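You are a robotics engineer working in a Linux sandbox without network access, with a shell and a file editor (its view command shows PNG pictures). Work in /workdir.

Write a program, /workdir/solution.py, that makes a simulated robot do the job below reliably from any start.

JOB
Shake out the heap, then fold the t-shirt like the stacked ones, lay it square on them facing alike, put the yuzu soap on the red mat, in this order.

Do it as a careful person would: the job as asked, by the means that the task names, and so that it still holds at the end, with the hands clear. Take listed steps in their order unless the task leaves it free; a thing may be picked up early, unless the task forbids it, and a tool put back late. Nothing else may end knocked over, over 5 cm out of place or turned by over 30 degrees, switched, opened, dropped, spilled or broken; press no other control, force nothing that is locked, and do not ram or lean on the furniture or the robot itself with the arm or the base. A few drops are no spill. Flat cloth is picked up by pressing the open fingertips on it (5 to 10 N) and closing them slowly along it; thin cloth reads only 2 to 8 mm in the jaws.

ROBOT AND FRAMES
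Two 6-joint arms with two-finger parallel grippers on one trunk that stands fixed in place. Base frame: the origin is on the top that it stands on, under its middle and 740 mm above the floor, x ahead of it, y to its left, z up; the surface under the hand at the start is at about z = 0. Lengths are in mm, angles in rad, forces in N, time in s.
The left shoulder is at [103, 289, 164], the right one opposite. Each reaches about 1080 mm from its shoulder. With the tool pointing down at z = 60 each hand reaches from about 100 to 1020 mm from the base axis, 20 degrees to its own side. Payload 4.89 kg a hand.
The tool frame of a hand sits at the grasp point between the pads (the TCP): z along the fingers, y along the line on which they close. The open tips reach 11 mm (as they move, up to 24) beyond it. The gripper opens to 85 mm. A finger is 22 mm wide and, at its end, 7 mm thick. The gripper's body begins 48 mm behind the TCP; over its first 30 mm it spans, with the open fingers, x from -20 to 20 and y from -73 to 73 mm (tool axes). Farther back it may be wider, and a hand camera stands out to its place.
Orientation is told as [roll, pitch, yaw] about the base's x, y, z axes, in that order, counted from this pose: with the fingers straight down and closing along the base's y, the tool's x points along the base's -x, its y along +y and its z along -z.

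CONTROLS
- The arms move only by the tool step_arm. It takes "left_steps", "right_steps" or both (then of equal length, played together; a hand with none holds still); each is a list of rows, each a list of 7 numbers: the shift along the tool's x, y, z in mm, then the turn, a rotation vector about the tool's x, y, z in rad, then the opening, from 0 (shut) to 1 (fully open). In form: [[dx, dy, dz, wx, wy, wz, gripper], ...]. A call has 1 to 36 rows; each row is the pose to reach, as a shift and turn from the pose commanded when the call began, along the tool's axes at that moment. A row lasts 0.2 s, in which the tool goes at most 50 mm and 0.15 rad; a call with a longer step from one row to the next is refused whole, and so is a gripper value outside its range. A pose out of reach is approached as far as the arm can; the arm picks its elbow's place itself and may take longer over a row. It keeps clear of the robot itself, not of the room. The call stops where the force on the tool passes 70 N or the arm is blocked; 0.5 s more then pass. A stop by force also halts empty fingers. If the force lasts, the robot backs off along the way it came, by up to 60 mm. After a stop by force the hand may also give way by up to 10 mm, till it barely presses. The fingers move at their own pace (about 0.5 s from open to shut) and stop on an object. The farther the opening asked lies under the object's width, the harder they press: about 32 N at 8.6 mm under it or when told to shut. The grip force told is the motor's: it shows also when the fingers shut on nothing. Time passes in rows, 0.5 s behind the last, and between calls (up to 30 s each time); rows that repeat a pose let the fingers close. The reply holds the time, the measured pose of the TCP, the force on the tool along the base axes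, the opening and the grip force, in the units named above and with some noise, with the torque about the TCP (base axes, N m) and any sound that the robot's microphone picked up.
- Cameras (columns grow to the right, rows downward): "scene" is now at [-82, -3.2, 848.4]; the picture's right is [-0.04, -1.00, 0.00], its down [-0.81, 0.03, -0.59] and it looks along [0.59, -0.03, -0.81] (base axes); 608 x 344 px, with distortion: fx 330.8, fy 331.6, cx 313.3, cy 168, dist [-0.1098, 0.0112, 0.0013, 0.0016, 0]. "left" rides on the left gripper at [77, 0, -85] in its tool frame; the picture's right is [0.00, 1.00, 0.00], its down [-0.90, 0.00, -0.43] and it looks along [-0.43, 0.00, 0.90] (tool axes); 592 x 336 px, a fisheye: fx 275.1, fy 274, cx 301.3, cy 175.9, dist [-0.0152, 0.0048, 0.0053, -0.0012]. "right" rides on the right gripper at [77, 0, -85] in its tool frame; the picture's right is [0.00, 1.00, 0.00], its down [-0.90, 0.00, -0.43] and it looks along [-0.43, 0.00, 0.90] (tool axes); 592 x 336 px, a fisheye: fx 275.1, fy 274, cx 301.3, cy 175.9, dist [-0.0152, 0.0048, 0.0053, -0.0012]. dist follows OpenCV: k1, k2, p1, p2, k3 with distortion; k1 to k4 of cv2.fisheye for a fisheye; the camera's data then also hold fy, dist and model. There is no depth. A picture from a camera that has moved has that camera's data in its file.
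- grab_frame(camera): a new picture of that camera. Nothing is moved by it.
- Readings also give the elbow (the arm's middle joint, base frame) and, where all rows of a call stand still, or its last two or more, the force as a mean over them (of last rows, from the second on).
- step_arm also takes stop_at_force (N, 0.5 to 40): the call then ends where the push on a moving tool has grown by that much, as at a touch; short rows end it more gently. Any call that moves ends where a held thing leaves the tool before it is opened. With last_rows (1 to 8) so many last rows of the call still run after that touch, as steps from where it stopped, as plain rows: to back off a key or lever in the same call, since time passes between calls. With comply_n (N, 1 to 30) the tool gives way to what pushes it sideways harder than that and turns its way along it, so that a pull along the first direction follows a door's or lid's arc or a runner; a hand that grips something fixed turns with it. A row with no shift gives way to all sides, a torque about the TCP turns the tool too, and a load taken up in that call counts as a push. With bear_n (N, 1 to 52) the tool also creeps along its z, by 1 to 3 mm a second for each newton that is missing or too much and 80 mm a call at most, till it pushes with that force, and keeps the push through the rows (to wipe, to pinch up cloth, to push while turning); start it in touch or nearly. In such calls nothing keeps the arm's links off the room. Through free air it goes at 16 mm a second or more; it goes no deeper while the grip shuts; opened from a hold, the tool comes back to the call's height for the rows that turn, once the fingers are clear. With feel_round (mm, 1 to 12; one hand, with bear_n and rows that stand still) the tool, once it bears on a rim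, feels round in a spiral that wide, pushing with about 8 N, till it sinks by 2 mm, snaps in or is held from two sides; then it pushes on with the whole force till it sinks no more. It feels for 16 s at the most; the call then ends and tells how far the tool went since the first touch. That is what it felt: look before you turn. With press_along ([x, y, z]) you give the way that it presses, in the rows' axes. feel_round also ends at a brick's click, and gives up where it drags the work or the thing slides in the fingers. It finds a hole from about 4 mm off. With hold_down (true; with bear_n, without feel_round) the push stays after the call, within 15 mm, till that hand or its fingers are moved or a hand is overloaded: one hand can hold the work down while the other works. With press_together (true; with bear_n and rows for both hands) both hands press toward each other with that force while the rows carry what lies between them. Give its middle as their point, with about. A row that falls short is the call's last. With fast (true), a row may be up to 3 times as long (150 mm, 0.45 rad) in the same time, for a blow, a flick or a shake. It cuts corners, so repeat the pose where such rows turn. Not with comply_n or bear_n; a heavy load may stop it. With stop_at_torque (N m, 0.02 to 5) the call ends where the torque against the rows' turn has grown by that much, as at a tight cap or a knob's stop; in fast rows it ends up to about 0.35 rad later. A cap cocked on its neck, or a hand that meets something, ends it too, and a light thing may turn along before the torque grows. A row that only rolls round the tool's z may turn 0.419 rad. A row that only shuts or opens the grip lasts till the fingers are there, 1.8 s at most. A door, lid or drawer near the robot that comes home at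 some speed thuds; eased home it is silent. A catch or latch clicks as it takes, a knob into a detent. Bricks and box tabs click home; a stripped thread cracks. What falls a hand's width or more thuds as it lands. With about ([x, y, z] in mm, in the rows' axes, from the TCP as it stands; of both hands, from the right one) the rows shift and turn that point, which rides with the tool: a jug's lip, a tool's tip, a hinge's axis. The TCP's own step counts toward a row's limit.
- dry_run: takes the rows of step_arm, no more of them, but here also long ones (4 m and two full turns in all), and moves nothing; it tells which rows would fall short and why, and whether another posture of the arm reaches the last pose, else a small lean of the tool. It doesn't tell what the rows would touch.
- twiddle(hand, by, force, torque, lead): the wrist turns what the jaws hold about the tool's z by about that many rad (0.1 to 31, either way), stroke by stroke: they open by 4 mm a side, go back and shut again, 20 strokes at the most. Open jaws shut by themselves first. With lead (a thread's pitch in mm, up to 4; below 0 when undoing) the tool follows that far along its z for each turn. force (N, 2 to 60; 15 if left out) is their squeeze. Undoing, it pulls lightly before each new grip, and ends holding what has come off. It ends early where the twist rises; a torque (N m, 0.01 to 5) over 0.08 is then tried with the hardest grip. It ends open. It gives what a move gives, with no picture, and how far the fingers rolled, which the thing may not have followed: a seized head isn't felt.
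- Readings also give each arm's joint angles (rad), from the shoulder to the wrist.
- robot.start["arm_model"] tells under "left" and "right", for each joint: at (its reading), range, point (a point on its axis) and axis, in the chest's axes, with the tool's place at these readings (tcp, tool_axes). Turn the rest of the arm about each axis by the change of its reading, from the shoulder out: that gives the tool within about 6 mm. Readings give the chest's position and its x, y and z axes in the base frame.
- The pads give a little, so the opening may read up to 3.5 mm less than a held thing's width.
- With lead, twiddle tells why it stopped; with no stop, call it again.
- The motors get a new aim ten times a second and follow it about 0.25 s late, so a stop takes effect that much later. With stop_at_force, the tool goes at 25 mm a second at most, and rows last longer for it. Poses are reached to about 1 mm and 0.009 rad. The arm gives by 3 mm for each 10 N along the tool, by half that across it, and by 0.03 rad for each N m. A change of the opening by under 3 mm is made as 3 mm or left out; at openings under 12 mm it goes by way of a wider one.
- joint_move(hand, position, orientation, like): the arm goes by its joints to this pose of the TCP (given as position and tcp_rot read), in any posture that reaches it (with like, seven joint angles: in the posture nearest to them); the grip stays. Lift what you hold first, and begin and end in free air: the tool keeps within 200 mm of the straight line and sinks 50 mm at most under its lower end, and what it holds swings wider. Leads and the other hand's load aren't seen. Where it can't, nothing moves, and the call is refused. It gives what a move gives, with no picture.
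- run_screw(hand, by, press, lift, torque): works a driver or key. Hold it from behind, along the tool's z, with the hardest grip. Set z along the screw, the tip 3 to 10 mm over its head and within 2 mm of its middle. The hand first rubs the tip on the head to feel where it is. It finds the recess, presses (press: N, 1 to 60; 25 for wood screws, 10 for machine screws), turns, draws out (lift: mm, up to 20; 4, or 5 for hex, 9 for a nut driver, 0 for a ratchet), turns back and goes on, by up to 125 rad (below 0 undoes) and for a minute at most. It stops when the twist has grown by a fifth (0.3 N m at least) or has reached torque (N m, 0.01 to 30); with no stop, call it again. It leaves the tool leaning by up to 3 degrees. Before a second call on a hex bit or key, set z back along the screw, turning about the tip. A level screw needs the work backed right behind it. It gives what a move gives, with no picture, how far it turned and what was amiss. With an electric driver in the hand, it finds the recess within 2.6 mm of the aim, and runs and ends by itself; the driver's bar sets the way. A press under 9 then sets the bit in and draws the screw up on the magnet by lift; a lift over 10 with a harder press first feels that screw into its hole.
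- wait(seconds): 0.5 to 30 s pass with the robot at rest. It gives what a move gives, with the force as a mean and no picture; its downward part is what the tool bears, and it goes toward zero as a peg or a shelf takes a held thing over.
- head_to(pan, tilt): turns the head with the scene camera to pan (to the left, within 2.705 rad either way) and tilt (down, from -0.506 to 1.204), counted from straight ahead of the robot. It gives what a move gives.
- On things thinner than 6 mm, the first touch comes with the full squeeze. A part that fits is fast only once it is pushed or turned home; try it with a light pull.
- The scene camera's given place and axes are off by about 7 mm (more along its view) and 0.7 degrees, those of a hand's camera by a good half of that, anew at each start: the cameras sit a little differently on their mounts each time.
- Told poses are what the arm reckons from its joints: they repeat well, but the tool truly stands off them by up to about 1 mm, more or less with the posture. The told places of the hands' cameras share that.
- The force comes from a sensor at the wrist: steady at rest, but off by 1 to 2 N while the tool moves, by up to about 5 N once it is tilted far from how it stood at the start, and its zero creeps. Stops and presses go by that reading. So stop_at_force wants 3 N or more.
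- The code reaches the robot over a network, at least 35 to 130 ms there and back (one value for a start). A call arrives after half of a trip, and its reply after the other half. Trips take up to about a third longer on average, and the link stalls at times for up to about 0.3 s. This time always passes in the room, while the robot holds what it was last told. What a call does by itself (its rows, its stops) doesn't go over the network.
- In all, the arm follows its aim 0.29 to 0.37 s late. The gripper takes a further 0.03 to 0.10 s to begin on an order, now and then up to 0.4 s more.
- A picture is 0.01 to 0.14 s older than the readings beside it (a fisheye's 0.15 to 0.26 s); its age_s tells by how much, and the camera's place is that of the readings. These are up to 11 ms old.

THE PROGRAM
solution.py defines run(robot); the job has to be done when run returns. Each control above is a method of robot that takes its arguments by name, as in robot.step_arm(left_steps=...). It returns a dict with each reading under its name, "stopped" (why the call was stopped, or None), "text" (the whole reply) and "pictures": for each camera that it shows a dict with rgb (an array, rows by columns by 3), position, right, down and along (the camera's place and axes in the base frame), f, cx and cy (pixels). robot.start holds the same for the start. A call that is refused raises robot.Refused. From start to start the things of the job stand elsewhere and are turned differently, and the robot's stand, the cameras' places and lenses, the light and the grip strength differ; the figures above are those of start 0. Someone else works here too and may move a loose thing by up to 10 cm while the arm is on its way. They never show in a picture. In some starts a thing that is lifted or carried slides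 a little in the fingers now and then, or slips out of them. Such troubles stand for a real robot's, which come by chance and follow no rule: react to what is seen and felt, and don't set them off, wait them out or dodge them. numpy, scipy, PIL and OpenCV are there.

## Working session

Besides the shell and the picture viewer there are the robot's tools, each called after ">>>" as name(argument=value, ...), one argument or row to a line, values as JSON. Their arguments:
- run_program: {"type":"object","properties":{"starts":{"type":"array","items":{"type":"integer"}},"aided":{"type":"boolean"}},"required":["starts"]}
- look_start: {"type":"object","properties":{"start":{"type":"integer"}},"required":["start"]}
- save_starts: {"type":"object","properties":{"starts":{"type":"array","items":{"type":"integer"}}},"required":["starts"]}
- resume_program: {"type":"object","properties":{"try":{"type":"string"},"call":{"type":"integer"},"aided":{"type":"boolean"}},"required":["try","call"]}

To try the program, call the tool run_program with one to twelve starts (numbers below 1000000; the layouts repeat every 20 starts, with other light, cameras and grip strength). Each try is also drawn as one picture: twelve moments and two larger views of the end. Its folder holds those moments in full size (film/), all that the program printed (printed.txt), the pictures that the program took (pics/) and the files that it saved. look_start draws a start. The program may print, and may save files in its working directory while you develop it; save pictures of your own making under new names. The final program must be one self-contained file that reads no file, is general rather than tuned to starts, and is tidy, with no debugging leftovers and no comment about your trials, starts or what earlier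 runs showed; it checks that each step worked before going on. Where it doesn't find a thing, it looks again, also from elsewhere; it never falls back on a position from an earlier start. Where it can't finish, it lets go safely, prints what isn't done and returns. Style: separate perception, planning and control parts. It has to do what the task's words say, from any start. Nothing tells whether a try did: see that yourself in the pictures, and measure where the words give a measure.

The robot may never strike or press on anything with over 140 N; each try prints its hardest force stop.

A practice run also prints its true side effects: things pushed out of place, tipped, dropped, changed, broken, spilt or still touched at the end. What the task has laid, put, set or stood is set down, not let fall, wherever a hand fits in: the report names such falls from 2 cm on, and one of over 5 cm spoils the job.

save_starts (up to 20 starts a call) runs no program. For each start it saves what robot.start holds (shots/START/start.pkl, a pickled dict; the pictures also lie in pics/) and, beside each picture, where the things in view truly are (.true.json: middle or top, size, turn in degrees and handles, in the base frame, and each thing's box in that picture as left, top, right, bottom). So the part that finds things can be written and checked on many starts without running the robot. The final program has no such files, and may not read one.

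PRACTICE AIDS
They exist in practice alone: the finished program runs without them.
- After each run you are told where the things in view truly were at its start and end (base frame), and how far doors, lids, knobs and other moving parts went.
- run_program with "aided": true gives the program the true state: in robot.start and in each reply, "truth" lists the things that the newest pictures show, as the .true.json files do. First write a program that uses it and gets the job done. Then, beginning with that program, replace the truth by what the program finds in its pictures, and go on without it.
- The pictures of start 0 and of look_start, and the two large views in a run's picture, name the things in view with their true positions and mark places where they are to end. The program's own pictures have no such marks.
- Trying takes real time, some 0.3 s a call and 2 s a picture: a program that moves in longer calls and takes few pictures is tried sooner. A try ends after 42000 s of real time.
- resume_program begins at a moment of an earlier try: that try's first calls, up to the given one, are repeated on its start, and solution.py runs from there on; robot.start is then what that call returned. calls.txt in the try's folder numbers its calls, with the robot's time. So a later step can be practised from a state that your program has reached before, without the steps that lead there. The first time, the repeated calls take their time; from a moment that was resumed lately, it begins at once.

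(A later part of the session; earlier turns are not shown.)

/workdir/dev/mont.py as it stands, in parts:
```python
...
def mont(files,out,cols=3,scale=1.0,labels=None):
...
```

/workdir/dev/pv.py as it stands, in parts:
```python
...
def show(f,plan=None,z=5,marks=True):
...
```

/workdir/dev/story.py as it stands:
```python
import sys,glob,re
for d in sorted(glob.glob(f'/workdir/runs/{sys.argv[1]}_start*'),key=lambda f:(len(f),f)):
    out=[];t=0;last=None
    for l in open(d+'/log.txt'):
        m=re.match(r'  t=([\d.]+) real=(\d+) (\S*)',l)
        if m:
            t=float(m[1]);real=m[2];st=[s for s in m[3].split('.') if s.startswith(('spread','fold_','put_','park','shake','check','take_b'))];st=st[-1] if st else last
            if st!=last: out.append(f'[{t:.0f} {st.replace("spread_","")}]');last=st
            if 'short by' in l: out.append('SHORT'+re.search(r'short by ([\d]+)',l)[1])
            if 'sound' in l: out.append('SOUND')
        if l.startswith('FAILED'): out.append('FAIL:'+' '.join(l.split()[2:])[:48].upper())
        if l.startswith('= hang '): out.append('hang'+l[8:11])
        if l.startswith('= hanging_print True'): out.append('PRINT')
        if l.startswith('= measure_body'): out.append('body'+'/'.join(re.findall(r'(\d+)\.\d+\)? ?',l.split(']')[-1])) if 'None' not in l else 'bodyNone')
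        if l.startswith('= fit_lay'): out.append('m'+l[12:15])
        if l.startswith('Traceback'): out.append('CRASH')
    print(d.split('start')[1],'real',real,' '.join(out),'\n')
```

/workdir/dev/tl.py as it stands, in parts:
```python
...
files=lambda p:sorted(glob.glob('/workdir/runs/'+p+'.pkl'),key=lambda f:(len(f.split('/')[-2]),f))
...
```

>>> run_program(
  starts=[20,21,23,24,26,27,29,32,33,34,35,38],
  aided=true,
)

```text
start 20: the program ran to its end; ended at 286 s after 188 calls; force stops 0; side effects: none; picture: runs/013_start20/film.png
truly, at the start (base frame, mm): blue t-shirt middle [463.0, 106.0, 37.0], its own corners (two of the hem, then the upper outer ends) [[469.0, 179.0, 3.0], [484.0, 94.0, 20.0], [361.0, 94.0, 1.0], [541.0, 158.0, 1.0]], the middle of its top edge [412.0, 15.0, 3.0], 16% lying open; yuzu soap middle [684.0, 380.0, 12.0], turned -116.0 degrees; red mat top [531.0, -524.0, 6.0], turned -71.0 degrees; folded blue t-shirt middle [465.0, -356.0, 36.0], turned -70.0 degrees; folded blue t-shirt middle [478.0, -357.0, 15.0], turned -72.0 degrees
truly, at the end (base frame, mm): blue t-shirt middle [454.0, -394.0, 64.0], its own corners (two of the hem, then the upper outer ends) [[549.0, -275.0, 61.0], [585.0, -363.0, 61.0], [514.0, -439.0, 62.0], [438.0, -349.0, 69.0]], the middle of its top edge [516.0, -430.0, 77.0], 28% lying open; yuzu soap middle [161.0, -168.0, 12.0], turned -117.0 degrees; red mat top [531.0, -524.0, 6.0], turned -71.0 degrees; folded blue t-shirt middle [465.0, -356.0, 36.0], turned -70.0 degrees; folded blue t-shirt middle [478.0, -357.0, 15.0], turned -72.0 degrees; black guest tray middle [491.0, -408.0, 10.0], turned -71.0 degrees
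Not done: shake out, fold and stack the t-shirt; put the soap on the mat. Reason: dev time limit.

start 21: the program ran to its end; ended at 225 s after 154 calls; force stops 0; side effects: none; picture: runs/013_start21/film.png
truly, at the start (base frame, mm): blue t-shirt middle [423.0, 113.0, 35.0], its own corners (two of the hem, then the upper outer ends) [[361.0, 92.0, 1.0], [415.0, 136.0, 1.0], [527.0, 96.0, 2.0], [444.0, 73.0, 1.0]], the middle of its top edge [437.0, 91.0, 77.0], 17% lying open; yuzu soap middle [659.0, 415.0, 12.0], turned -69.0 degrees; red mat top [458.0, -517.0, 6.0], turned -85.0 degrees; folded blue t-shirt middle [434.0, -338.0, 36.0], turned -83.0 degrees; folded blue t-shirt middle [448.0, -338.0, 15.0], turned -86.0 degrees; black guest tray middle [446.0, -394.0, 10.0], turned -85.0 degrees
truly, at the end (base frame, mm): blue t-shirt middle [403.0, -266.0, 44.0], its own corners (two of the hem, then the upper outer ends) [[522.0, -279.0, 66.0], [545.0, -365.0, 67.0], [338.0, -181.0, 5.0], [335.0, -207.0, 22.0]], the middle of its top edge [356.0, -108.0, 2.0], 36% lying open; yuzu soap middle [160.0, -167.0, 12.0], turned -117.0 degrees; red mat top [458.0, -517.0, 6.0], turned -85.0 degrees; folded blue t-shirt middle [434.0, -338.0, 36.0], turned -83.0 degrees; folded blue t-shirt middle [448.0, -338.0, 15.0], turned -86.0 degrees; black guest tray middle [446.0, -394.0, 10.0], turned -85.0 degrees
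Not done: shake out, fold and stack the t-shirt; put the soap on the mat. Reason: no squarely folded shirt shows on top of the stack.

start 23: the program ran to its end; ended at 225 s after 162 calls; force stops 0; side effects: none; picture: runs/013_start23/film.png
truly, at the start (base frame, mm): blue t-shirt middle [429.0, 141.0, 35.0], its own corners (two of the hem, then the upper outer ends) [[370.0, 113.0, 1.0], [419.0, 162.0, 1.0], [535.0, 134.0, 2.0], [455.0, 102.0, 1.0]], the middle of its top edge [445.0, 120.0, 77.0], 17% lying open; yuzu soap middle [532.0, 392.0, 12.0], turned -115.0 degrees; red mat top [516.0, -540.0, 6.0], turned -86.0 degrees; folded blue t-shirt middle [496.0, -361.0, 36.0], turned -85.0 degrees; folded blue t-shirt middle [508.0, -366.0, 15.0], turned -87.0 degrees; black guest tray middle [507.0, -417.0, 10.0], turned -86.0 degrees
truly, at the end (base frame, mm): blue t-shirt middle [481.0, -369.0, 59.0], its own corners (two of the hem, then the upper outer ends) [[612.0, -320.0, 63.0], [608.0, -401.0, 54.0], [495.0, -330.0, 56.0], [499.0, -422.0, 59.0]], the middle of its top edge [590.0, -335.0, 66.0], 27% lying open; yuzu soap middle [516.0, -543.0, 19.0], turned -176.0 degrees; red mat top [516.0, -540.0, 6.0], turned -86.0 degrees; black guest tray middle [507.0, -417.0, 10.0], turned -86.0 degrees; folded blue t-shirt middle [496.0, -361.0, 36.0], turned -85.0 degrees; folded blue t-shirt middle [508.0, -366.0, 15.0], turned -87.0 degrees

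start 24: the program ran to its end; ended at 271 s after 186 calls; force stops 0; side effects: none; picture: runs/013_start24/film.png
truly, at the start (base frame, mm): blue t-shirt middle [479.0, 107.0, 37.0], its own corners (two of the hem, then the upper outer ends) [[490.0, 180.0, 3.0], [499.0, 93.0, 20.0], [377.0, 102.0, 1.0], [561.0, 154.0, 1.0]], the middle of its top edge [423.0, 20.0, 3.0], 16% lying open; yuzu soap middle [659.0, 296.0, 12.0], turned -72.0 degrees; red mat top [426.0, -498.0, 6.0], turned -112.0 degrees; folded blue t-shirt middle [486.0, -328.0, 36.0], turned -110.0 degrees; folded blue t-shirt middle [492.0, -342.0, 15.0], turned -113.0 degrees; black guest tray middle [471.0, -384.0, 10.0], turned -112.0 degrees
truly, at the end (base frame, mm): blue t-shirt middle [457.0, -316.0, 70.0], its own corners (two of the hem, then the upper outer ends) [[599.0, -340.0, 65.0], [570.0, -380.0, 63.0], [454.0, -233.0, 78.0], [477.0, -278.0, 87.0]], the middle of its top edge [511.0, -390.0, 75.0], 23% lying open; yuzu soap middle [159.0, -168.0, 12.0], turned -117.0 degrees; red mat top [426.0, -498.0, 6.0], turned -112.0 degrees; folded blue t-shirt middle [486.0, -328.0, 36.0], turned -110.0 degrees; folded blue t-shirt middle [492.0, -342.0, 15.0], turned -113.0 degrees
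Not done: shake out, fold and stack the t-shirt; put the soap on the mat. Reason: dev time limit.

start 26: the program ran to its end; ended at 260 s after 171 calls; force stops 0; side effects: none; picture: runs/013_start26/film.png
truly, at the start (base frame, mm): blue t-shirt middle [450.0, 167.0, 35.0], its own corners (two of the hem, then the upper outer ends) [[509.0, 195.0, 1.0], [461.0, 146.0, 1.0], [345.0, 174.0, 2.0], [424.0, 206.0, 1.0]], the middle of its top edge [434.0, 188.0, 77.0], 17% lying open; yuzu soap middle [560.0, 326.0, 12.0], turned -123.0 degrees; red mat top [504.0, -557.0, 6.0], turned -96.0 degrees
truly, at the end (base frame, mm): blue t-shirt middle [500.0, -390.0, 59.0], its own corners (two of the hem, then the upper outer ends) [[627.0, -363.0, 63.0], [619.0, -422.0, 61.0], [529.0, -341.0, 56.0], [501.0, -407.0, 61.0]], the middle of its top edge [614.0, -365.0, 63.0], 24% lying open; yuzu soap middle [506.0, -557.0, 19.0], turned 173.0 degrees; red mat top [504.0, -557.0, 6.0], turned -96.0 degrees; black guest tray middle [518.0, -435.0, 10.0], turned -96.0 degrees; folded blue t-shirt middle [517.0, -377.0, 36.0], turned -95.0 degrees; folded blue t-shirt middle [526.0, -392.0, 15.0], turned -98.0 degrees

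start 27: the program ran to its end; ended at 244 s after 162 calls; force stops 0; side effects: none; picture: runs/013_start27/film.png
truly, at the start (base frame, mm): blue t-shirt middle [450.0, 121.0, 35.0], its own corners (two of the hem, then the upper outer ends) [[512.0, 140.0, 1.0], [457.0, 98.0, 1.0], [346.0, 143.0, 2.0], [430.0, 163.0, 1.0]], the middle of its top edge [437.0, 144.0, 77.0], 17% lying open; yuzu soap middle [569.0, 341.0, 12.0], turned -132.0 degrees; red mat top [441.0, -550.0, 6.0], turned -81.0 degrees; folded blue t-shirt middle [406.0, -374.0, 36.0], turned -80.0 degrees; folded blue t-shirt middle [420.0, -373.0, 15.0], turned -82.0 degrees
truly, at the end (base frame, mm): blue t-shirt middle [382.0, -298.0, 42.0], its own corners (two of the hem, then the upper outer ends) [[512.0, -340.0, 67.0], [514.0, -379.0, 57.0], [394.0, -206.0, 21.0], [308.0, -251.0, 26.0]], the middle of its top edge [324.0, -140.0, 2.0], 36% lying open; yuzu soap middle [160.0, -168.0, 12.0], turned -117.0 degrees; red mat top [441.0, -550.0, 6.0], turned -81.0 degrees; folded blue t-shirt middle [406.0, -374.0, 36.0], turned -80.0 degrees; folded blue t-shirt middle [420.0, -373.0, 15.0], turned -82.0 degrees; black guest tray middle [422.0, -429.0, 10.0], turned -81.0 degrees
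Not done: shake out, fold and stack the t-shirt; put the soap on the mat. Reason: no squarely folded shirt shows on top of the stack.

start 29: the program ran to its end; ended at 297 s after 192 calls; force stops 0; side effects: none; picture: runs/013_start29/film.png
truly, at the start (base frame, mm): blue t-shirt middle [439.0, 120.0, 37.0], its own corners (two of the hem, then the upper outer ends) [[432.0, 47.0, 3.0], [418.0, 133.0, 20.0], [540.0, 131.0, 1.0], [360.0, 69.0, 1.0]], the middle of its top edge [491.0, 211.0, 3.0], 17% lying open; yuzu soap middle [579.0, 464.0, 12.0], turned -81.0 degrees; red mat top [427.0, -553.0, 6.0], turned -105.0 degrees; folded blue t-shirt middle [466.0, -377.0, 36.0], turned -103.0 degrees; folded blue t-shirt middle [473.0, -393.0, 15.0], turned -106.0 degrees
truly, at the end (base frame, mm): blue t-shirt middle [439.0, -398.0, 65.0], its own corners (two of the hem, then the upper outer ends) [[574.0, -382.0, 61.0], [567.0, -461.0, 60.0], [439.0, -343.0, 64.0], [453.0, -430.0, 57.0]], the middle of its top edge [482.0, -463.0, 72.0], 28% lying open; yuzu soap middle [163.0, -164.0, 12.0], turned -117.0 degrees; red mat top [427.0, -553.0, 6.0], turned -105.0 degrees; folded blue t-shirt middle [466.0, -377.0, 36.0], turned -103.0 degrees; folded blue t-shirt middle [473.0, -393.0, 15.0], turned -106.0 degrees; black guest tray middle [458.0, -434.0, 10.0], turned -105.0 degrees
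Not done: shake out, fold and stack the t-shirt; put the soap on the mat. Reason: dev time limit.

start 32: the program ran to its end; ended at 231 s after 156 calls; force stops 0; side effects: none; picture: runs/013_start32/film.png
truly, at the start (base frame, mm): blue t-shirt middle [431.0, 156.0, 37.0], its own corners (two of the hem, then the upper outer ends) [[429.0, 82.0, 3.0], [409.0, 167.0, 20.0], [531.0, 174.0, 1.0], [356.0, 98.0, 1.0]], the middle of its top edge [475.0, 250.0, 3.0], 17% lying open; yuzu soap middle [519.0, 498.0, 12.0], turned -82.0 degrees; red mat top [551.0, -467.0, 6.0], turned -74.0 degrees; folded blue t-shirt middle [493.0, -296.0, 36.0], turned -72.0 degrees; folded blue t-shirt middle [507.0, -294.0, 15.0], turned -75.0 degrees; black guest tray middle [516.0, -349.0, 10.0], turned -74.0 degrees
truly, at the end (base frame, mm): blue t-shirt middle [482.0, -321.0, 62.0], its own corners (two of the hem, then the upper outer ends) [[586.0, -239.0, 61.0], [607.0, -310.0, 75.0], [468.0, -276.0, 57.0], [505.0, -371.0, 69.0]], the middle of its top edge [548.0, -323.0, 63.0], 28% lying open; yuzu soap middle [159.0, -167.0, 12.0], turned -117.0 degrees; red mat top [551.0, -467.0, 6.0], turned -74.0 degrees; folded blue t-shirt middle [493.0, -296.0, 36.0], turned -72.0 degrees; folded blue t-shirt middle [507.0, -294.0, 15.0], turned -75.0 degrees; black guest tray middle [516.0, -349.0, 10.0], turned -74.0 degrees
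Not done: shake out, fold and stack the t-shirt; put the soap on the mat. Reason: stopped in row 4 (right hand): the held thing left the tool; the commanded pose is now the measured one.

start 33: the program ran to its end; ended at 157 s after 95 calls; force stops 0; side effects: none; picture: runs/013_start33/film.png
truly, at the start (base frame, mm): blue t-shirt middle [414.0, 176.0, 37.0], its own corners (two of the hem, then the upper outer ends) [[415.0, 250.0, 3.0], [437.0, 166.0, 20.0], [315.0, 156.0, 1.0], [488.0, 235.0, 1.0]], the middle of its top edge [372.0, 81.0, 3.0], 16% lying open; yuzu soap middle [529.0, 387.0, 12.0], turned -66.0 degrees; red mat top [456.0, -441.0, 6.0], turned -93.0 degrees; folded blue t-shirt middle [459.0, -261.0, 36.0], turned -92.0 degrees; folded blue t-shirt middle [469.0, -274.0, 15.0], turned -95.0 degrees; black guest tray middle [463.0, -319.0, 10.0], turned -93.0 degrees
truly, at the end (base frame, mm): blue t-shirt middle [478.0, 135.0, 29.0], its own corners (two of the hem, then the upper outer ends) [[555.0, 190.0, 2.0], [459.0, 169.0, 73.0], [444.0, 58.0, 1.0], [509.0, 200.0, 1.0]], the middle of its top edge [460.0, 156.0, 2.0], 14% lying open; yuzu soap middle [159.0, -167.0, 12.0], turned -117.0 degrees; red mat top [456.0, -441.0, 6.0], turned -93.0 degrees
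Not done: shake out, fold and stack the t-shirt; put the soap on the mat. Reason: stopped in row 1 (left hand): the held thing left the tool; the commanded pose is now the measured one.

start 34: the program ran to its end; ended at 253 s after 143 calls; force stops 0; side effects: none; picture: runs/013_start34/film.png
truly, at the start (base frame, mm): blue t-shirt middle [446.0, 82.0, 35.0], its own corners (two of the hem, then the upper outer ends) [[508.0, 100.0, 1.0], [452.0, 59.0, 1.0], [343.0, 106.0, 2.0], [426.0, 124.0, 1.0]], the middle of its top edge [433.0, 105.0, 77.0], 17% lying open; yuzu soap middle [564.0, 404.0, 12.0], turned -82.0 degrees; folded blue t-shirt middle [385.0, -454.0, 36.0], turned -114.0 degrees; folded blue t-shirt middle [390.0, -465.0, 15.0], turned -117.0 degrees
truly, at the end (base frame, mm): blue t-shirt middle [434.0, 118.0, 24.0], its own corners (two of the hem, then the upper outer ends) [[386.0, 262.0, 9.0], [375.0, -25.0, 14.0], [467.0, -71.0, 1.0], [475.0, 290.0, 4.0]], the middle of its top edge [434.0, 87.0, 1.0], 22% lying open; yuzu soap middle [161.0, -169.0, 12.0], turned -117.0 degrees
Not done: shake out, fold and stack the t-shirt; put the soap on the mat. Reason: dev time limit.

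start 35: the program ran to its end; ended at 268 s after 173 calls; force stops 0; side effects: none; picture: runs/013_start35/film.png
truly, at the start (base frame, mm): blue t-shirt middle [436.0, 109.0, 35.0], its own corners (two of the hem, then the upper outer ends) [[375.0, 86.0, 1.0], [427.0, 132.0, 1.0], [541.0, 95.0, 2.0], [459.0, 69.0, 1.0]], the middle of its top edge [451.0, 87.0, 77.0], 17% lying open; yuzu soap middle [564.0, 309.0, 12.0], turned -111.0 degrees; red mat top [495.0, -503.0, 6.0], turned -96.0 degrees; folded blue t-shirt middle [506.0, -323.0, 36.0], turned -94.0 degrees; folded blue t-shirt middle [514.0, -334.0, 15.0], turned -97.0 degrees; black guest tray middle [507.0, -381.0, 10.0], turned -96.0 degrees
truly, at the end (base frame, mm): blue t-shirt middle [455.0, -241.0, 41.0], its own corners (two of the hem, then the upper outer ends) [[607.0, -331.0, 66.0], [613.0, -387.0, 66.0], [384.0, -155.0, 16.0], [352.0, -192.0, 31.0]], the middle of its top edge [359.0, -83.0, 2.0], 40% lying open; yuzu soap middle [162.0, -169.0, 12.0], turned -117.0 degrees; red mat top [495.0, -503.0, 6.0], turned -96.0 degrees; folded blue t-shirt middle [506.0, -323.0, 36.0], turned -94.0 degrees; folded blue t-shirt middle [514.0, -334.0, 15.0], turned -97.0 degrees; black guest tray middle [507.0, -381.0, 10.0], turned -96.0 degrees
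Not done: shake out, fold and stack the t-shirt; put the soap on the mat. Reason: dev time limit.

start 38: the program ran to its end; ended at 290 s after 177 calls; force stops 0; side effects: none; picture: runs/013_start38/film.png
truly, at the start (base frame, mm): blue t-shirt middle [431.0, 128.0, 37.0], its own corners (two of the hem, then the upper outer ends) [[426.0, 55.0, 3.0], [410.0, 141.0, 20.0], [532.0, 142.0, 1.0], [353.0, 75.0, 1.0]], the middle of its top edge [481.0, 220.0, 3.0], 17% lying open; yuzu soap middle [651.0, 272.0, 12.0], turned -111.0 degrees; red mat top [466.0, -503.0, 6.0], turned -84.0 degrees; folded blue t-shirt middle [441.0, -324.0, 36.0], turned -83.0 degrees; folded blue t-shirt middle [455.0, -325.0, 15.0], turned -86.0 degrees
truly, at the end (base frame, mm): blue t-shirt middle [375.0, 116.0, 12.0], its own corners (two of the hem, then the upper outer ends) [[258.0, 108.0, 4.0], [271.0, 71.0, 4.0], [334.0, 173.0, 17.0], [353.0, 56.0, 13.0]], the middle of its top edge [256.0, 85.0, 2.0], 25% lying open; yuzu soap middle [161.0, -165.0, 12.0], turned -117.0 degrees; red mat top [466.0, -503.0, 6.0], turned -84.0 degrees; folded blue t-shirt middle [441.0, -324.0, 36.0], turned -83.0 degrees
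Not done: shake out, fold and stack the t-shirt; put the soap on the mat. Reason: dev time limit.
```

```bash
cd /workdir/dev; cp ../solution.py old/solution013.py; python3 story.py 013; set -f; python3 pv.py a.png 6 0.85 plan:170:-70:740:270:1.2:6 '013_start*/*fold_in_half.look_at_shirt_scene' ;  python3 pv.py b.png 6 1 plan:200:-60:600:270:1.2:10 '013_start*/*put_on_stack.look_at_shirt_scene'; set +f; for s in 20 21 23 24 26 27 29 32 35; do echo $s $(grep -A3 'tip_height' ../runs/013_start$s/log.txt | grep 'put_on_stack.pinch' | grep -o 'w[0-9]\.[0-9]\|w1[0-9]\.[0-9]'); done
```

```text
20 real 3428 [7 park_soap] [34 shake_out] [37 across] hang540 [86 further] m.93 [88 across] hang521 [127 further] m.94 [131 by_sleeves] hang519 [158 further] m.95 [161 by_hem] hang331 PRINT hang336 [207 fold_sides] body464/342/2 [210 fold_side] [222 fold_sides] [224 fold_side] [236 fold_in_half] body479/202/17 [255 put_on_stack] body246/205/5 [279 check_pile] FAIL:NO SQUARELY FOLDED SHIRT SHOWS ON TOP OF THE STA 

21 real 2967 [7 park_soap] [32 shake_out] [35 across] hang419 [88 further] m.97 [91 by_hem] hang340 [114 fold_sides] body483/350/10 [118 fold_side] [131 fold_sides] [133 fold_side] [146 fold_in_half] body487/205/5 [167 put_on_stack] body256/210/9 [198 check_pile] FAIL:NO SQUARELY FOLDED SHIRT SHOWS ON TOP OF THE STA FAIL:NO SQUARELY FOLDED SHIRT SHOWS ON TOP OF THE STA [221 put_down] FAIL:SQUARELY FOLDED SHIRT SHOWS ON TOP OF THE STACK 

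23 real 2861 [8 park_soap] [38 shake_out] [40 across] hang521 [88 further] m.96 [91 by_hem] hang337 [112 fold_sides] body482/347/2 [115 fold_side] [127 fold_sides] [130 fold_side] [141 fold_in_half] body485/187/7 [160 put_on_stack] body247/200/5 [189 check_pile] [206 put_soap_on_mat] 

24 real 3411 [8 park_soap] [32 shake_out] [35 across] hang524 [85 further] m.92 [87 across] hang555 [123 further] m.94 [126 by_sleeves] hang518 [148 further] m.97 [152 by_hem] hang338 PRINT hang336 [200 fold_sides] body471/347/2 [202 fold_side] [214 fold_sides] [216 fold_side] [228 fold_in_half] body475/167/27 [246 put_on_stack] body250/177/7 [268 check_pile] 

26 real 3117 [8 park_soap] [36 shake_out] [38 across] hang508 [90 further] m.95 [94 by_sleeves] hang522 [116 further] m.94 [119 by_hem] hang328 [141 fold_sides] body466/340/2 [144 fold_side] [156 fold_sides] [159 fold_side] [178 fold_in_half] body472/187/7 [197 put_on_stack] body247/190/7 [223 check_pile] [240 put_soap_on_mat] 

27 real 2900 [7 park_soap] [35 shake_out] [38 across] hang561 [91 further] m.97 [94 by_sleeves] hang525 [117 further] m.96 [120 by_hem] hang330 [143 fold_sides] body476/345/7 [146 fold_side] [159 fold_sides] [162 fold_side] [174 fold_in_half] body485/182/5 [193 put_on_stack] body250/190/10 [218 check_pile] FAIL:NO SQUARELY FOLDED SHIRT SHOWS ON TOP OF THE STA FAIL:NO SQUARELY FOLDED SHIRT SHOWS ON TOP OF THE STA [240 put_down] FAIL:SQUARELY FOLDED SHIRT SHOWS ON TOP OF THE STACK 

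29 real 3698 [7 park_soap] [34 shake_out] [37 across] hang424 [86 further] m.88 [90 across] hang525 [126 further] m.94 [129 across] hang500 [168 further] m.93 [171 by_sleeves] hang491 [192 further] m.96 [195 by_hem] hang340 [217 fold_sides] body481/342/2 [219 fold_side] [234 fold_sides] [237 fold_side] [249 fold_in_half] body482/195/10 [268 put_on_stack] body242/205/5 [292 check_pile] FAIL:NO SQUARELY FOLDED SHIRT SHOWS ON TOP OF THE STA 

32 real 3138 [8 park_soap] [33 shake_out] [36 across] hang531 [87 further] m.95 [90 by_sleeves] hang538 [114 further] m.96 [117 by_hem] hang330 [139 fold_sides] body479/345/2 [141 fold_side] [156 fold_sides] [158 fold_side] [170 fold_in_half] body480/195/12 [189 put_on_stack] body247/207/7 [218 check_pile] FAIL:IN ROW 4 (RIGHT HAND): THE HELD THING LEFT THE T [227 put_down] FAIL:IN ROW 4 (RIGHT HAND): THE HELD THING LEFT THE T 

33 real 2162 [7 park_soap] [31 shake_out] [34 across] hang516 [82 further] m.79 [83 shake_out] [86 across] hang514 [133 further] m.97 [136 by_hem] FAIL:STOPPED IN ROW 1 (LEFT HAND): THE HELD THING LEF [146 put_down] FAIL:IN ROW 1 (LEFT HAND): THE HELD THING LEFT THE TO 

34 real 3324 [9 park_soap] [35 shake_out] [38 across] hang451 [89 further] m.87 [92 across] hang512 [128 further] m.91 [131 by_sleeves] hang359 [154 further] m.86 [157 by_sleeves] hang426 [178 further] m.85 [181 across] hang446 [217 further] m.94 [220 by_hem] hang330 PRINT 

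35 real 3488 [7 park_soap] [34 shake_out] [36 across] hang464 [86 further] m.82 [89 across] hang504 [128 further] m.88 [131 by_sleeves] hang516 [159 further] m.97 [162 by_hem] hang349 [184 fold_sides] body482/347/5 [187 fold_side] [199 fold_sides] [202 fold_side] [215 fold_in_half] body487/190/12 [234 put_on_stack] body250/197/7 [263 check_pile] FAIL:NO SQUARELY FOLDED SHIRT SHOWS ON TOP OF THE STA 

38 real 3553 [9 park_soap] FAIL:STOPPED IN ROW 7 (LEFT HAND): THE HELD THING LEF [52 shake_out] [56 across] hang417 [107 further] m.91 [111 across] hang464 [148 further] m.94 [151 across] hang509 [189 further] m.96 [192 by_hem] hang334 [214 fold_sides] body472/342/2 [217 fold_side] [230 fold_sides] [233 fold_side] [247 fold_in_half] body482/182/12 [266 put_on_stack] body245/187/7 FAIL:THE JAWS DID NOT GET HOLD OF THE CLOTH 

20 w6.1 w8.0
21 w7.3 w4.3 w7.3 w7.3 w6.5
23 w4.4 w8.0 w7.6 w6.8 w7.6
24 w7.3 w6.7
26 w6.3 w8.5
27 w6.8 w7.2
29 w8.0 w6.1
32 w3.6 w7.2 w7.2 w5.7 w7.2
35 w4.3 w7.5 w7.5 w6.4 w7.5
```

View /workdir/dev/a.png

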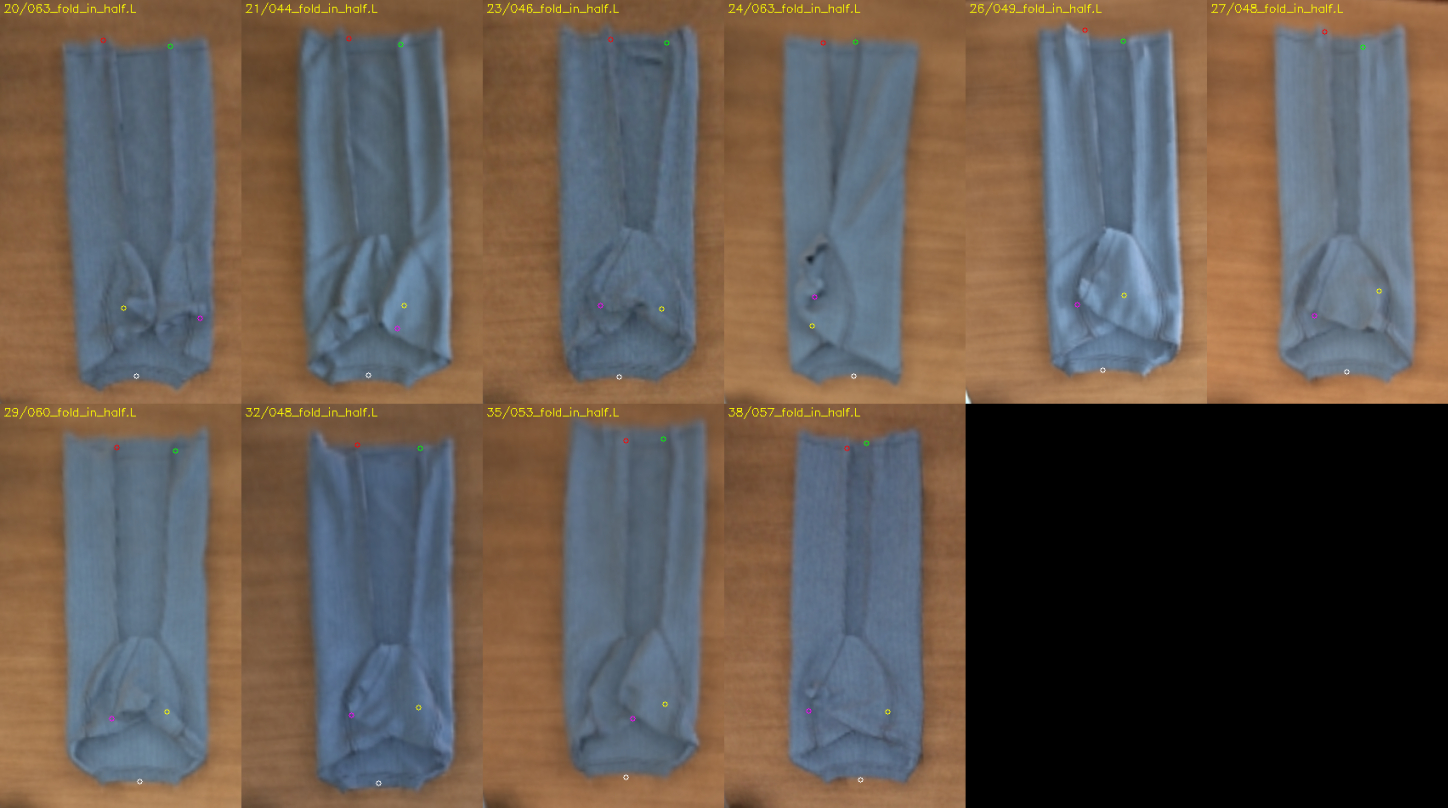

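View /workdir/dev/b.png

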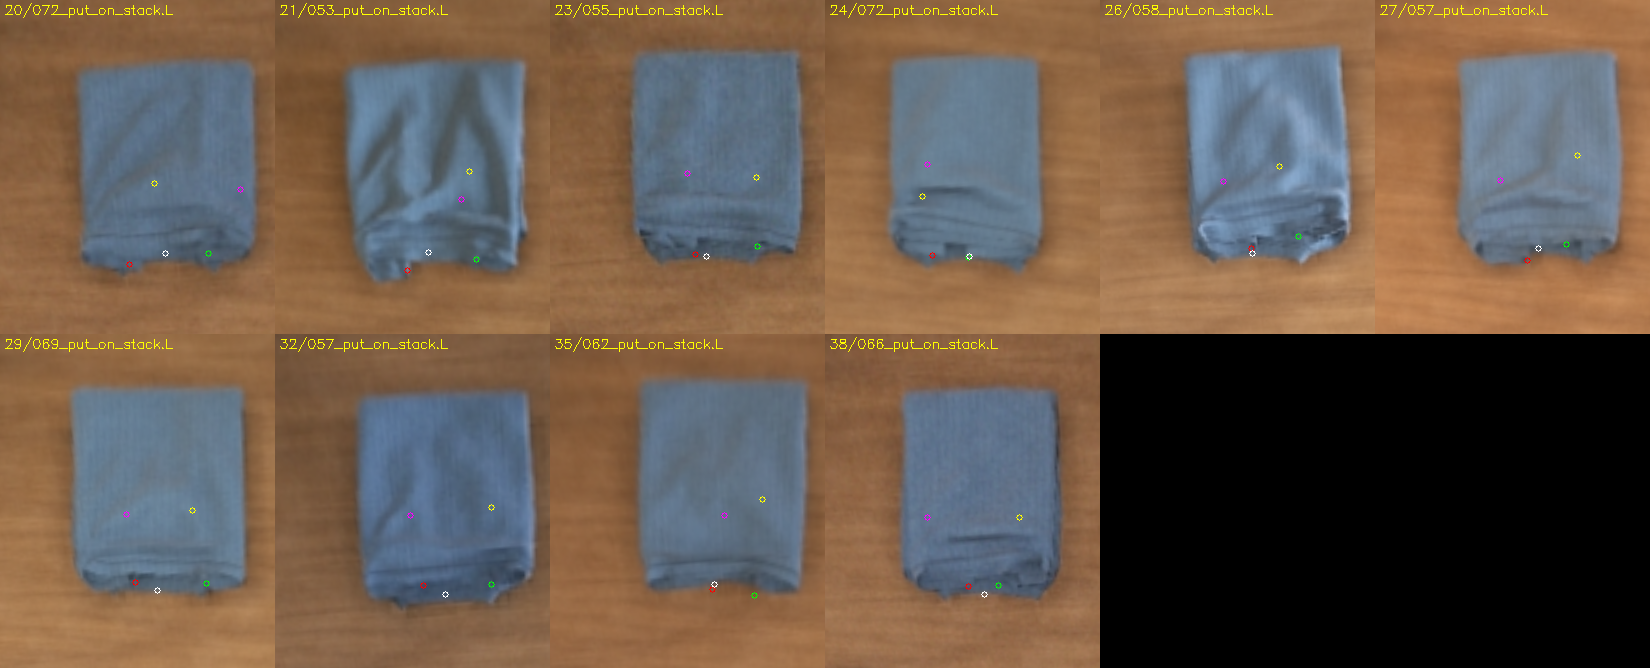

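```bash
cd /workdir/dev; cat > t.py <<'E'
from tl import *
from pv import show,label
ims=[];labs=[]
for s in sys.argv[2:]:
    for p in('put_on_stack.pinch_left','put_on_stack+held_left','put_on_stack+up_left','put_on_stack.pinch_right','put_on_stack+held_right','put_on_stack+up_right','put_on_stack+up_scene'):
        f=files(f'{sys.argv[1]}_start{s}/*{p}')[0];im=show(f)
        ims.append(im[90:330,170:430] if 'scene' not in p else im[20:260,290:550]);labs.append(s+p[12:])
mont(ims,'a.png',7,1,labs)
E
python3 t.py 013 20 27 26 24 29; grep -A14 'put_on_stack.look_at_shirt_scene' ../runs/013_start2[07]/log.txt -h | cut -c1-200
```

```text
PIC d072_put_on_stack.look_at_shirt_scene 0.27 [[283.0, 114.0, 6.0], [296.0, 19.0, 14.0], [373.0, -19.0, 10.0], [380.0, 84.0, 27.0]] [296.0, 71.0, 2.0]
= measure_body (([404.56  67.56] [-1.   -0.03] 246.06 205.06) 5.00)
= end_pinches {l:([322.95 147.27] [-1.   -0.03] [-0.03  1.  ] 38.00) r:([330.44 -12.25] [-1.   -0.03] [ 0.03 -1.  ] 38.00)}
  t=259.1 real=3157 put_on_stack.pinch l:[296. 146. 109.] F[ 0. -0. -1.] w56.3 r:[300. -13. 110.] F[1. 1. 0.] w56.0 
PIC d073_put_on_stack.pinch_left
= refit [322.95 147.27] -> [-1.56 -0.76]
PIC d074_put_on_stack.pinch_right
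= refit [330.44 -12.25] -> [ 0.01 -0.26]
  t=261.0 real=3177 put_on_stack.pinch l:[294. 145.  24.] F[2. 1. 9.] w57.6 r:[304. -12.  25.] F[ 2. -1. 10.] w57.3 
= tip_height 4.98
= tip_height 5.58
  t=263.5 real=3227 put_on_stack.pinch l:[312. 146.  29.] F[-1. -1.  4.] w6.1 r:[322. -12.  28.] F[-1.  1.  3.] w8.0 
PIC d075_put_on_stack+held_left
PIC d076_put_on_stack+held_right
  t=270.2 real=3337 put_on_stack l:[ 335. -336.  268.] F[-1.  2. -2.] w5.8 r:[ 396. -480.  271.] F[ 1.  1. -0.] w4.8 
--
PIC d057_put_on_stack.look_at_shirt_scene 0.25 [[288.0, 87.0, 7.0], [307.0, 40.0, 6.0], [384.0, 119.0, 21.0], [414.0, 27.0, 13.0]] [302.0, 73.0, 2.0]
= measure_body (([412.44  71.28] [-1.    0.01] 250.13 190.00) 10.01)
= end_pinches {l:([335.5  147.21] [-1.    0.01] [0.01 1.  ] 38.00) r:([338.    0.3] [-1.    0.01] [-0.01 -1.  ] 38.00)}
  t=197.8 real=2338 put_on_stack.pinch l:[307. 147. 109.] F[-0. -0.  1.] w56.4 r:[310.   1. 110.] F[0. 0. 0.] w56.4 
PIC d058_put_on_stack.pinch_left
= refit [335.5  147.21] -> [-1.49 -2.3 ]
PIC d059_put_on_stack.pinch_right
= refit [338.    0.3] -> [-3.01 -0.16]
  t=200.0 real=2365 put_on_stack.pinch l:[307. 146.  25.] F[ 1.  1. 11.] w58.0 r:[308.  -0.  25.] F[ 2. -1. 10.] w58.0 
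= tip_height 5.58
= tip_height 5.58
  t=202.5 real=2433 put_on_stack.pinch l:[326. 146.  29.] F[-2. -0.  2.] w6.8 r:[326.  -0.  29.] F[-1. -0.  5.] w7.2 
PIC d060_put_on_stack+held_left
PIC d061_put_on_stack+held_right
  t=209.2 real=2585 put_on_stack l:[ 285. -329.  272.] F[-0. -0.  0.] w4.0 r:[ 314. -471.  272.] F[-0.  1. -0.] w4.0 
```

View /workdir/dev/a.png

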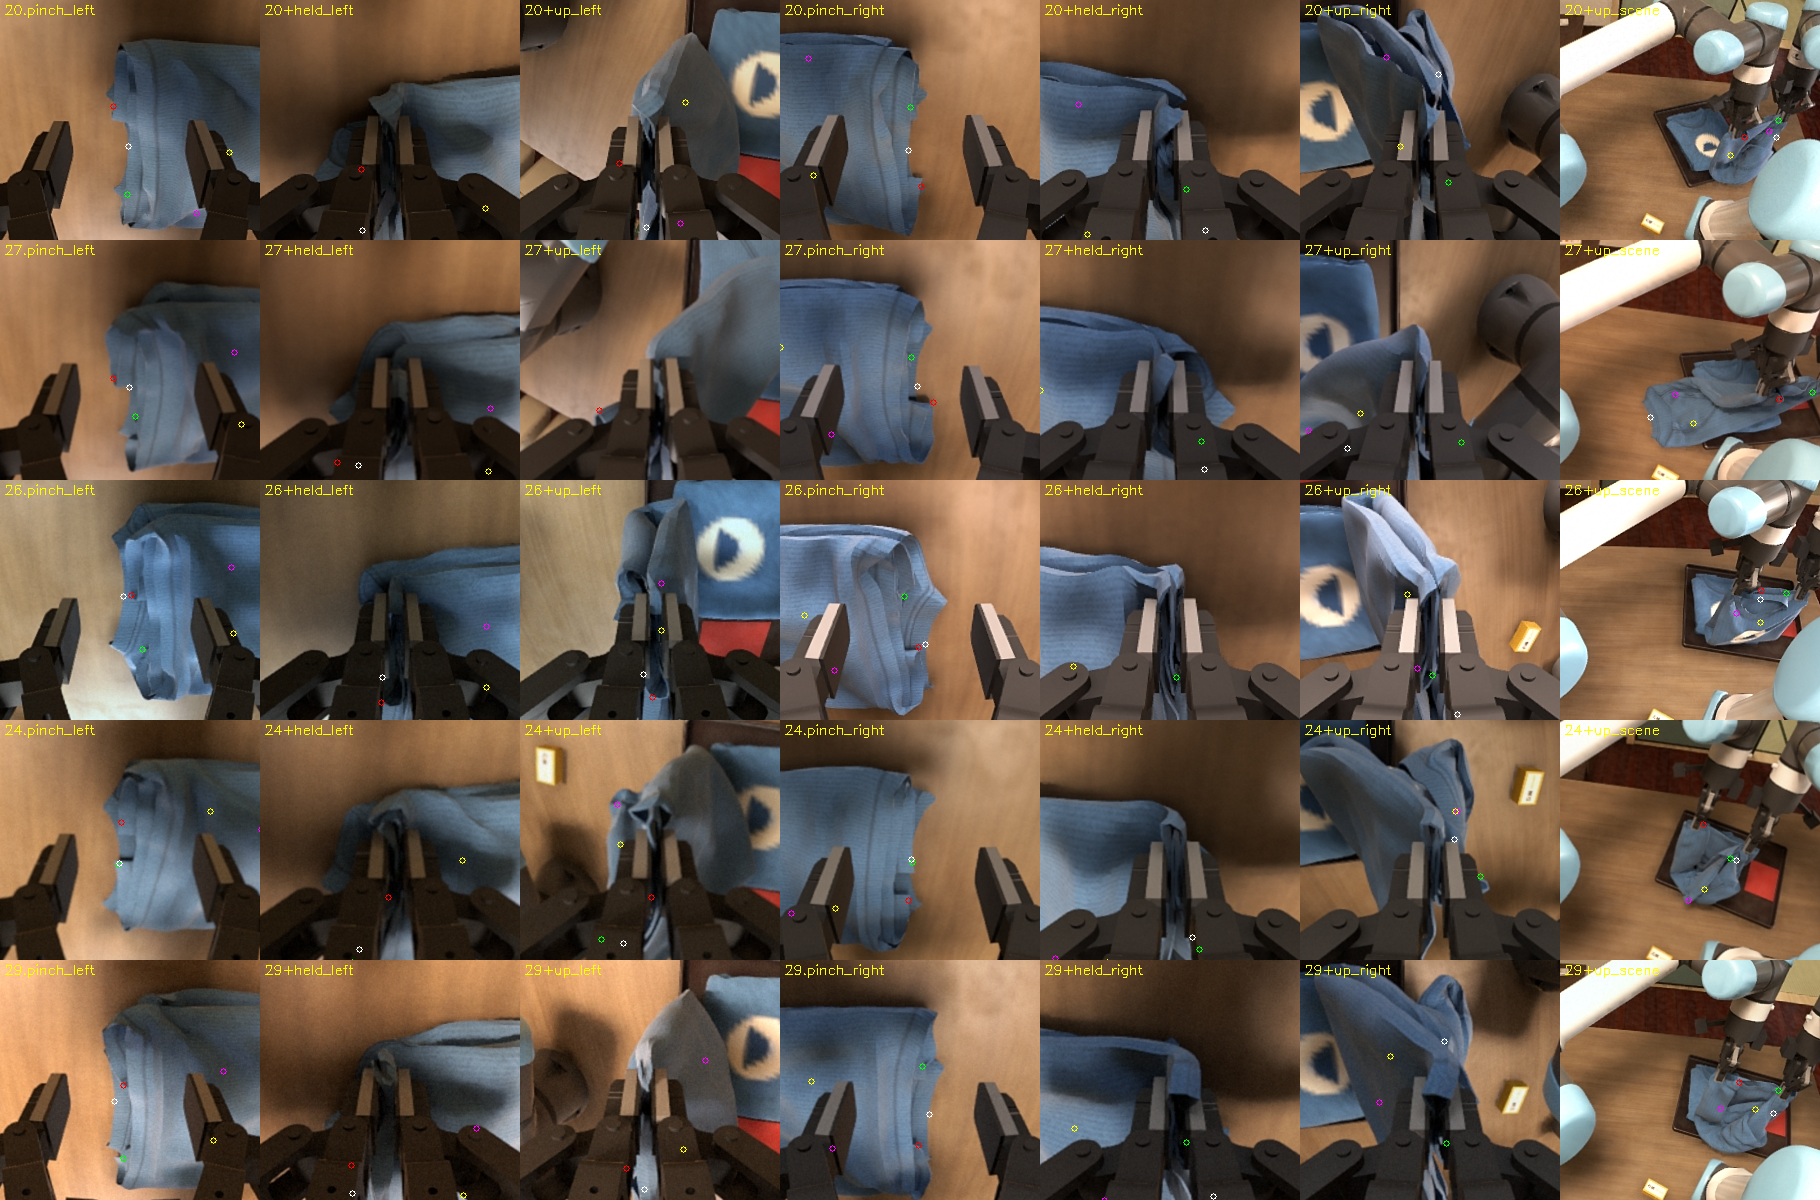

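```bash
cd /workdir/dev; tail -22 ../runs/013_start33/log.txt | cut -c1-230 | grep -v TRUTH; echo; grep -A32 'fold_sides.look_at_shirt_scene' ../runs/013_start24/log.txt | grep -v '^PIC.*\(left\|right\)$' | cut -c1-200 | head -52; for s in 20 21 23 24 26 27 29 32 35 38; do echo $s $(grep tip_height ../runs/013_start$s/log.txt | cut -c14-16 | tail -10); done; grep -n 'grab_frame\|step_arm' ../runs/013_start27/calls.txt | tail -45 | head -20 | cut -c1-100
```

```text
= refit [329.32 -16.31] -> [6.79 5.17]
  t=137.5 real=1840 spread_further.spread_by_hem.pinch l:[314. 307.  24.] F[-0. -0.  3.] w45.1 r:[313. -11.  24.] F[ 0. -1.  5.] w45.6 
= tip_height 2.50
= tip_height 2.80
  t=140.0 real=1884 spread_further.spread_by_hem.pinch l:[334. 308.  26.] F[-4. -0. 13.] w6.7 r:[331. -11.  26.] F[-1. -0.  3.] w2.8 
PIC d029_spread_further.spread_by_hem+held_left
PIC d030_spread_further.spread_by_hem+held_right
  t=142.6 real=1928 spread_further.spread_by_hem.hang l:[432. 265. 511.] F[ 0. -0. -1.] w7.3 r:[430. -43. 511.] F[ 0.  0. -1.] w2.8 
  t=144.6 real=1958 spread_further.spread_by_hem.hang l:[430. 299. 513.] F[ 0. -1. -1.] w0.0 r:[430. -80. 513.] F[ 0. -0. -1.] w2.8 stopped in row 1 (left hand): the held thing left the tool; the commanded pose is now the measured
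FAILED spread_further.spread_by_hem.hang stopped in row 1 (left hand): the held thing left the tool; the commanded pose is now the measured one
  t=145.5 real=1972 put_down l:[430. 299. 513.] F[-0. -2.  0.] w0.0 r:[430. -80. 513.] F[ 0.  0. -0.] w2.8 
  t=147.7 real=2003 put_down l:[380. 610. 302.] F[ 1. -1.  0.] w40.0 r:[430. -79. 513.] F[ 0.  1. -0.] w2.8 
  t=150.0 real=2033 put_down l:[380. 610. 302.] F[ 1. -1.  0.] w40.0 r:[457. 147. 587.] F[-0. -1. -1.] w2.5 
  t=152.3 real=2076 put_down l:[380. 610. 302.] F[ 1. -1.  0.] w40.0 r:[469. 150.  65.] F[0. 0. 3.] w2.5 
  t=153.5 real=2117 put_down l:[380. 610. 302.] F[ 2. -1.  0.] w40.0 r:[469. 151.  68.] F[-0.  0.  1.] w39.5 
  t=154.8 real=2146 put_down l:[380. 610. 302.] F[ 1. -2. -0.] w40.0 r:[469. 150. 222.] F[ 0.  0. -0.] w39.5 
PIC d031_+put_scene 0.14 [[555.0, 190.0, 2.0], [459.0, 168.0, 73.0], [444.0, 58.0, 1.0], [509.0, 200.0, 1.0]] [460.0, 156.0, 2.0]
FAILED  stopped in row 1 (left hand): the held thing left the tool; the commanded pose is now the measured one
  t=156.4 real=2162 withdraw l:[380. 610. 298.] F[ 0. -2. -0.] w59.9 r:[470. 151. 278.] F[ 0.  0. -0.] w59.6 
PIC d032_+end_scene 0.14 [[555.0, 190.0, 2.0], [459.0, 169.0, 73.0], [444.0, 58.0, 1.0], [509.0, 200.0, 1.0]] [460.0, 156.0, 2.0]
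PIC d033_+end_right

PIC d047_fold_sides.look_at_shirt_scene 0.94 [[674.0, 264.0, 12.0], [680.0, -77.0, 7.0], [321.0, -112.0, 5.0], [305.0, 265.0, 1.0]] [208.0, 87.0, 2.0]
= measure_body (([442.45  80.25] [-1.   -0.01] 471.36 347.57) 2.50)
= find_flat_body ([442.45  80.25] [-1.   -0.01] 471.36 347.57)
= find_neck [206.68  84.31]
= side_pinches (([656.33 230.41] [-0.01  1.  ] [1.   0.01] 27.00) ([276.19 265.48] [-0.01  1.  ] [-1.   -0.01] 27.00))
  t=202.4 real=2566 fold_sides.fold_side.pinch l:[277. 289. 112.] F[-0. -0.  0.] w44.8 r:[654. 254. 116.] F[-0.  0. -0.] w45.1 
= refit [656.33 230.41] -> [2.67 7.  ]
= refit [276.19 265.48] -> [-9.8  -3.51]
  t=204.3 real=2586 fold_sides.fold_side.pinch l:[268. 286.  25.] F[0. 0. 2.] w44.8 r:[657. 261.  25.] F[0. 1. 1.] w45.6 
= tip_height 2.13
= tip_height 2.20
  t=206.8 real=2634 fold_sides.fold_side.pinch l:[268. 263.  26.] F[1. 0. 4.] w2.5 r:[658. 240.  26.] F[0. 3. 7.] w2.5 
  t=209.4 real=2689 fold_sides.fold_side l:[267.  98.  36.] F[0. 0. 0.] w2.5 r:[660. 133.  36.] F[-0.  1.  1.] w2.5 
PIC d052_fold_sides.fold_side.let_go+down_scene 0.74 [[677.0, 144.0, 16.0], [680.0, -76.0, 7.0], [321.0, -112.0, 5.0], [285.0, 141.0, 10.0]] [208.0, 88.0, 2.0]
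  t=211.7 real=2716 fold_sides.fold_side.let_go l:[269.  75. 148.] F[-0.  1. -0.] w30.5 r:[661. 110. 147.] F[ 0. -0. -0.] w30.5 
  t=213.5 real=2719 fold_sides.look_at_shirt l:[399. 340. 423.] F[-0. -0. -0.] w30.5 r:[ 399. -131.  422.] F[0. 0. 0.] w30.5 
PIC d055_fold_sides.look_at_shirt_scene 0.74 [[678.0, 138.0, 10.0], [680.0, -76.0, 7.0], [321.0, -112.0, 5.0], [285.0, 140.0, 11.0]] [208.0, 88.0, 2.0]
= side_pinches (([666.41 -60.4 ] [ 0.01 -1.  ] [1.   0.01] 27.00) ([313.3  -97.77] [ 0.01 -1.  ] [-1.   -0.01] 27.00))
  t=216.3 real=2726 fold_sides.fold_side.pinch l:[667. -83. 110.] F[-1.  0. -0.] w45.6 r:[ 313. -123.  112.] F[ 1. -0. -0.] w45.1 
= refit [666.41 -60.4 ] -> [2.93 2.49]
= refit [313.3  -97.77] -> None
  t=218.1 real=2747 fold_sides.fold_side.pinch l:[670. -82.  24.] F[-1.  0.  2.] w45.6 r:[ 314. -120.   25.] F[-0.  1.  6.] w45.9 
= tip_height 2.20
= tip_height 3.40
  t=220.6 real=2804 fold_sides.fold_side.pinch l:[670. -62.  25.] F[-1. -1.  5.] w2.5 r:[ 314. -104.   27.] F[ 1. -0.  4.] w6.4 
  t=224.1 real=2886 fold_sides.fold_side l:[667.  61.  36.] F[-0.  1.  0.] w2.5 r:[310. 144.  38.] F[ 1. -0.  2.] w6.4 
PIC d060_fold_sides.fold_side.let_go+down_scene 0.46 [[680.0, 132.0, 11.0], [678.0, 54.0, 23.0], [319.0, 134.0, 19.0], [279.0, 145.0, 8.0]] [209.0, 87.0, 2.0]
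  t=226.3 real=2925 fold_sides.fold_side.let_go l:[667.  85. 147.] F[-0.  0. -0.] w30.0 r:[309. 168. 147.] F[-0.  0. -0.] w30.5 
  t=228.2 real=2928 fold_in_half.look_at_shirt l:[398. 340. 422.] F[0. 0. 0.] w30.0 r:[ 400. -128.  424.] F[ 0.  1. -0.] w30.5 
PIC d063_fold_in_half.look_at_shirt_scene 0.46 [[679.0, 131.0, 11.0], [680.0, 85.0, 13.0], [320.0, 142.0, 30.0], [279.0, 146.0, 10.0]] [209.0, 87.0, 2.0]
= measure_body (([444.02  99.62] [-1.    0.02] 475.43 167.57) 27.49)
= end_pinches {l:([649.38 162.21] [ 1.   -0.02] [0.02 1.  ] 38.00) r:([642.05  22.76] [ 1.   -0.02] [-0.02 -1.  ] 38.00)}
  t=230.8 real=2935 fold_in_half.pinch l:[679. 164. 108.] F[-1.  0. -0.] w56.3 r:[671.  21. 109.] F[0. 0. 0.] w56.3 
= refit [649.38 162.21] -> [-2.45  5.24]
= refit [642.05  22.76] -> [-0.97  4.28]
  t=232.6 real=2953 fold_in_half.pinch l:[676. 167.  23.] F[-0.  0.  5.] w56.8 r:[671.  27.  23.] F[-0.  0.  5.] w57.1 
= tip_height 3.88
= tip_height 3.58
  t=235.1 real=3000 fold_in_half.pinch l:[655. 167.  26.] F[ 2. -0.  2.] w6.4 r:[649.  27.  26.] F[2. 1. 4.] w7.6 
20 1.8 2.5 2.5 2.4 1.6 2.5 3.3 3.8 4.9 5.5
21 2.3 2.7 2.6 3.1 3.4 4.1 4.2 5.1 5.1 5.1
23 2.7 3.2 4.6 2.3 2.7 5.5 5.8 6.8 6.0 6.6
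24 2.6 2.3 2.1 2.2 2.2 3.4 3.8 3.5 5.7 5.4
26 2.0 2.2 2.8 2.7 2.6 2.6 4.1 4.0 5.6 5.7
27 2.2 2.4 2.2 2.9 2.8 4.0 4.0 3.9 5.5 5.5
29 2.4 2.4 2.2 2.6 2.2 2.5 4.0 3.8 5.2 5.5
32 2.5 2.0 2.4 2.8 2.5 5.2 4.6 6.9 6.3 6.6
35 2.4 2.3 3.9 2.5 3.6 4.5 4.4 5.5 5.2 5.4
38 2.3 2.4 2.9 3.3 4.4 4.1 5.4 5.7 5.7 5.8
118:118 188.2 s step_arm
119:119 188.3 s grab_frame
120:120 188.4 s grab_frame
121:121 188.5 s grab_frame
122:122 190.6 s step_arm
123:123 193.4 s step_arm
124:124 193.4 s grab_frame
125:125 195.2 s step_arm
126:126 195.3 s grab_frame
127:127 197.8 s step_arm
128:128 198.1 s grab_frame
129:129 198.2 s grab_frame
130:130 200.0 s step_arm
131:131 202.5 s step_arm
132:132 202.6 s grab_frame
133:133 202.6 s grab_frame
134:134 209.2 s step_arm
135:135 209.3 s grab_frame
136:136 209.3 s grab_frame
137:137 209.4 s grab_frame
```

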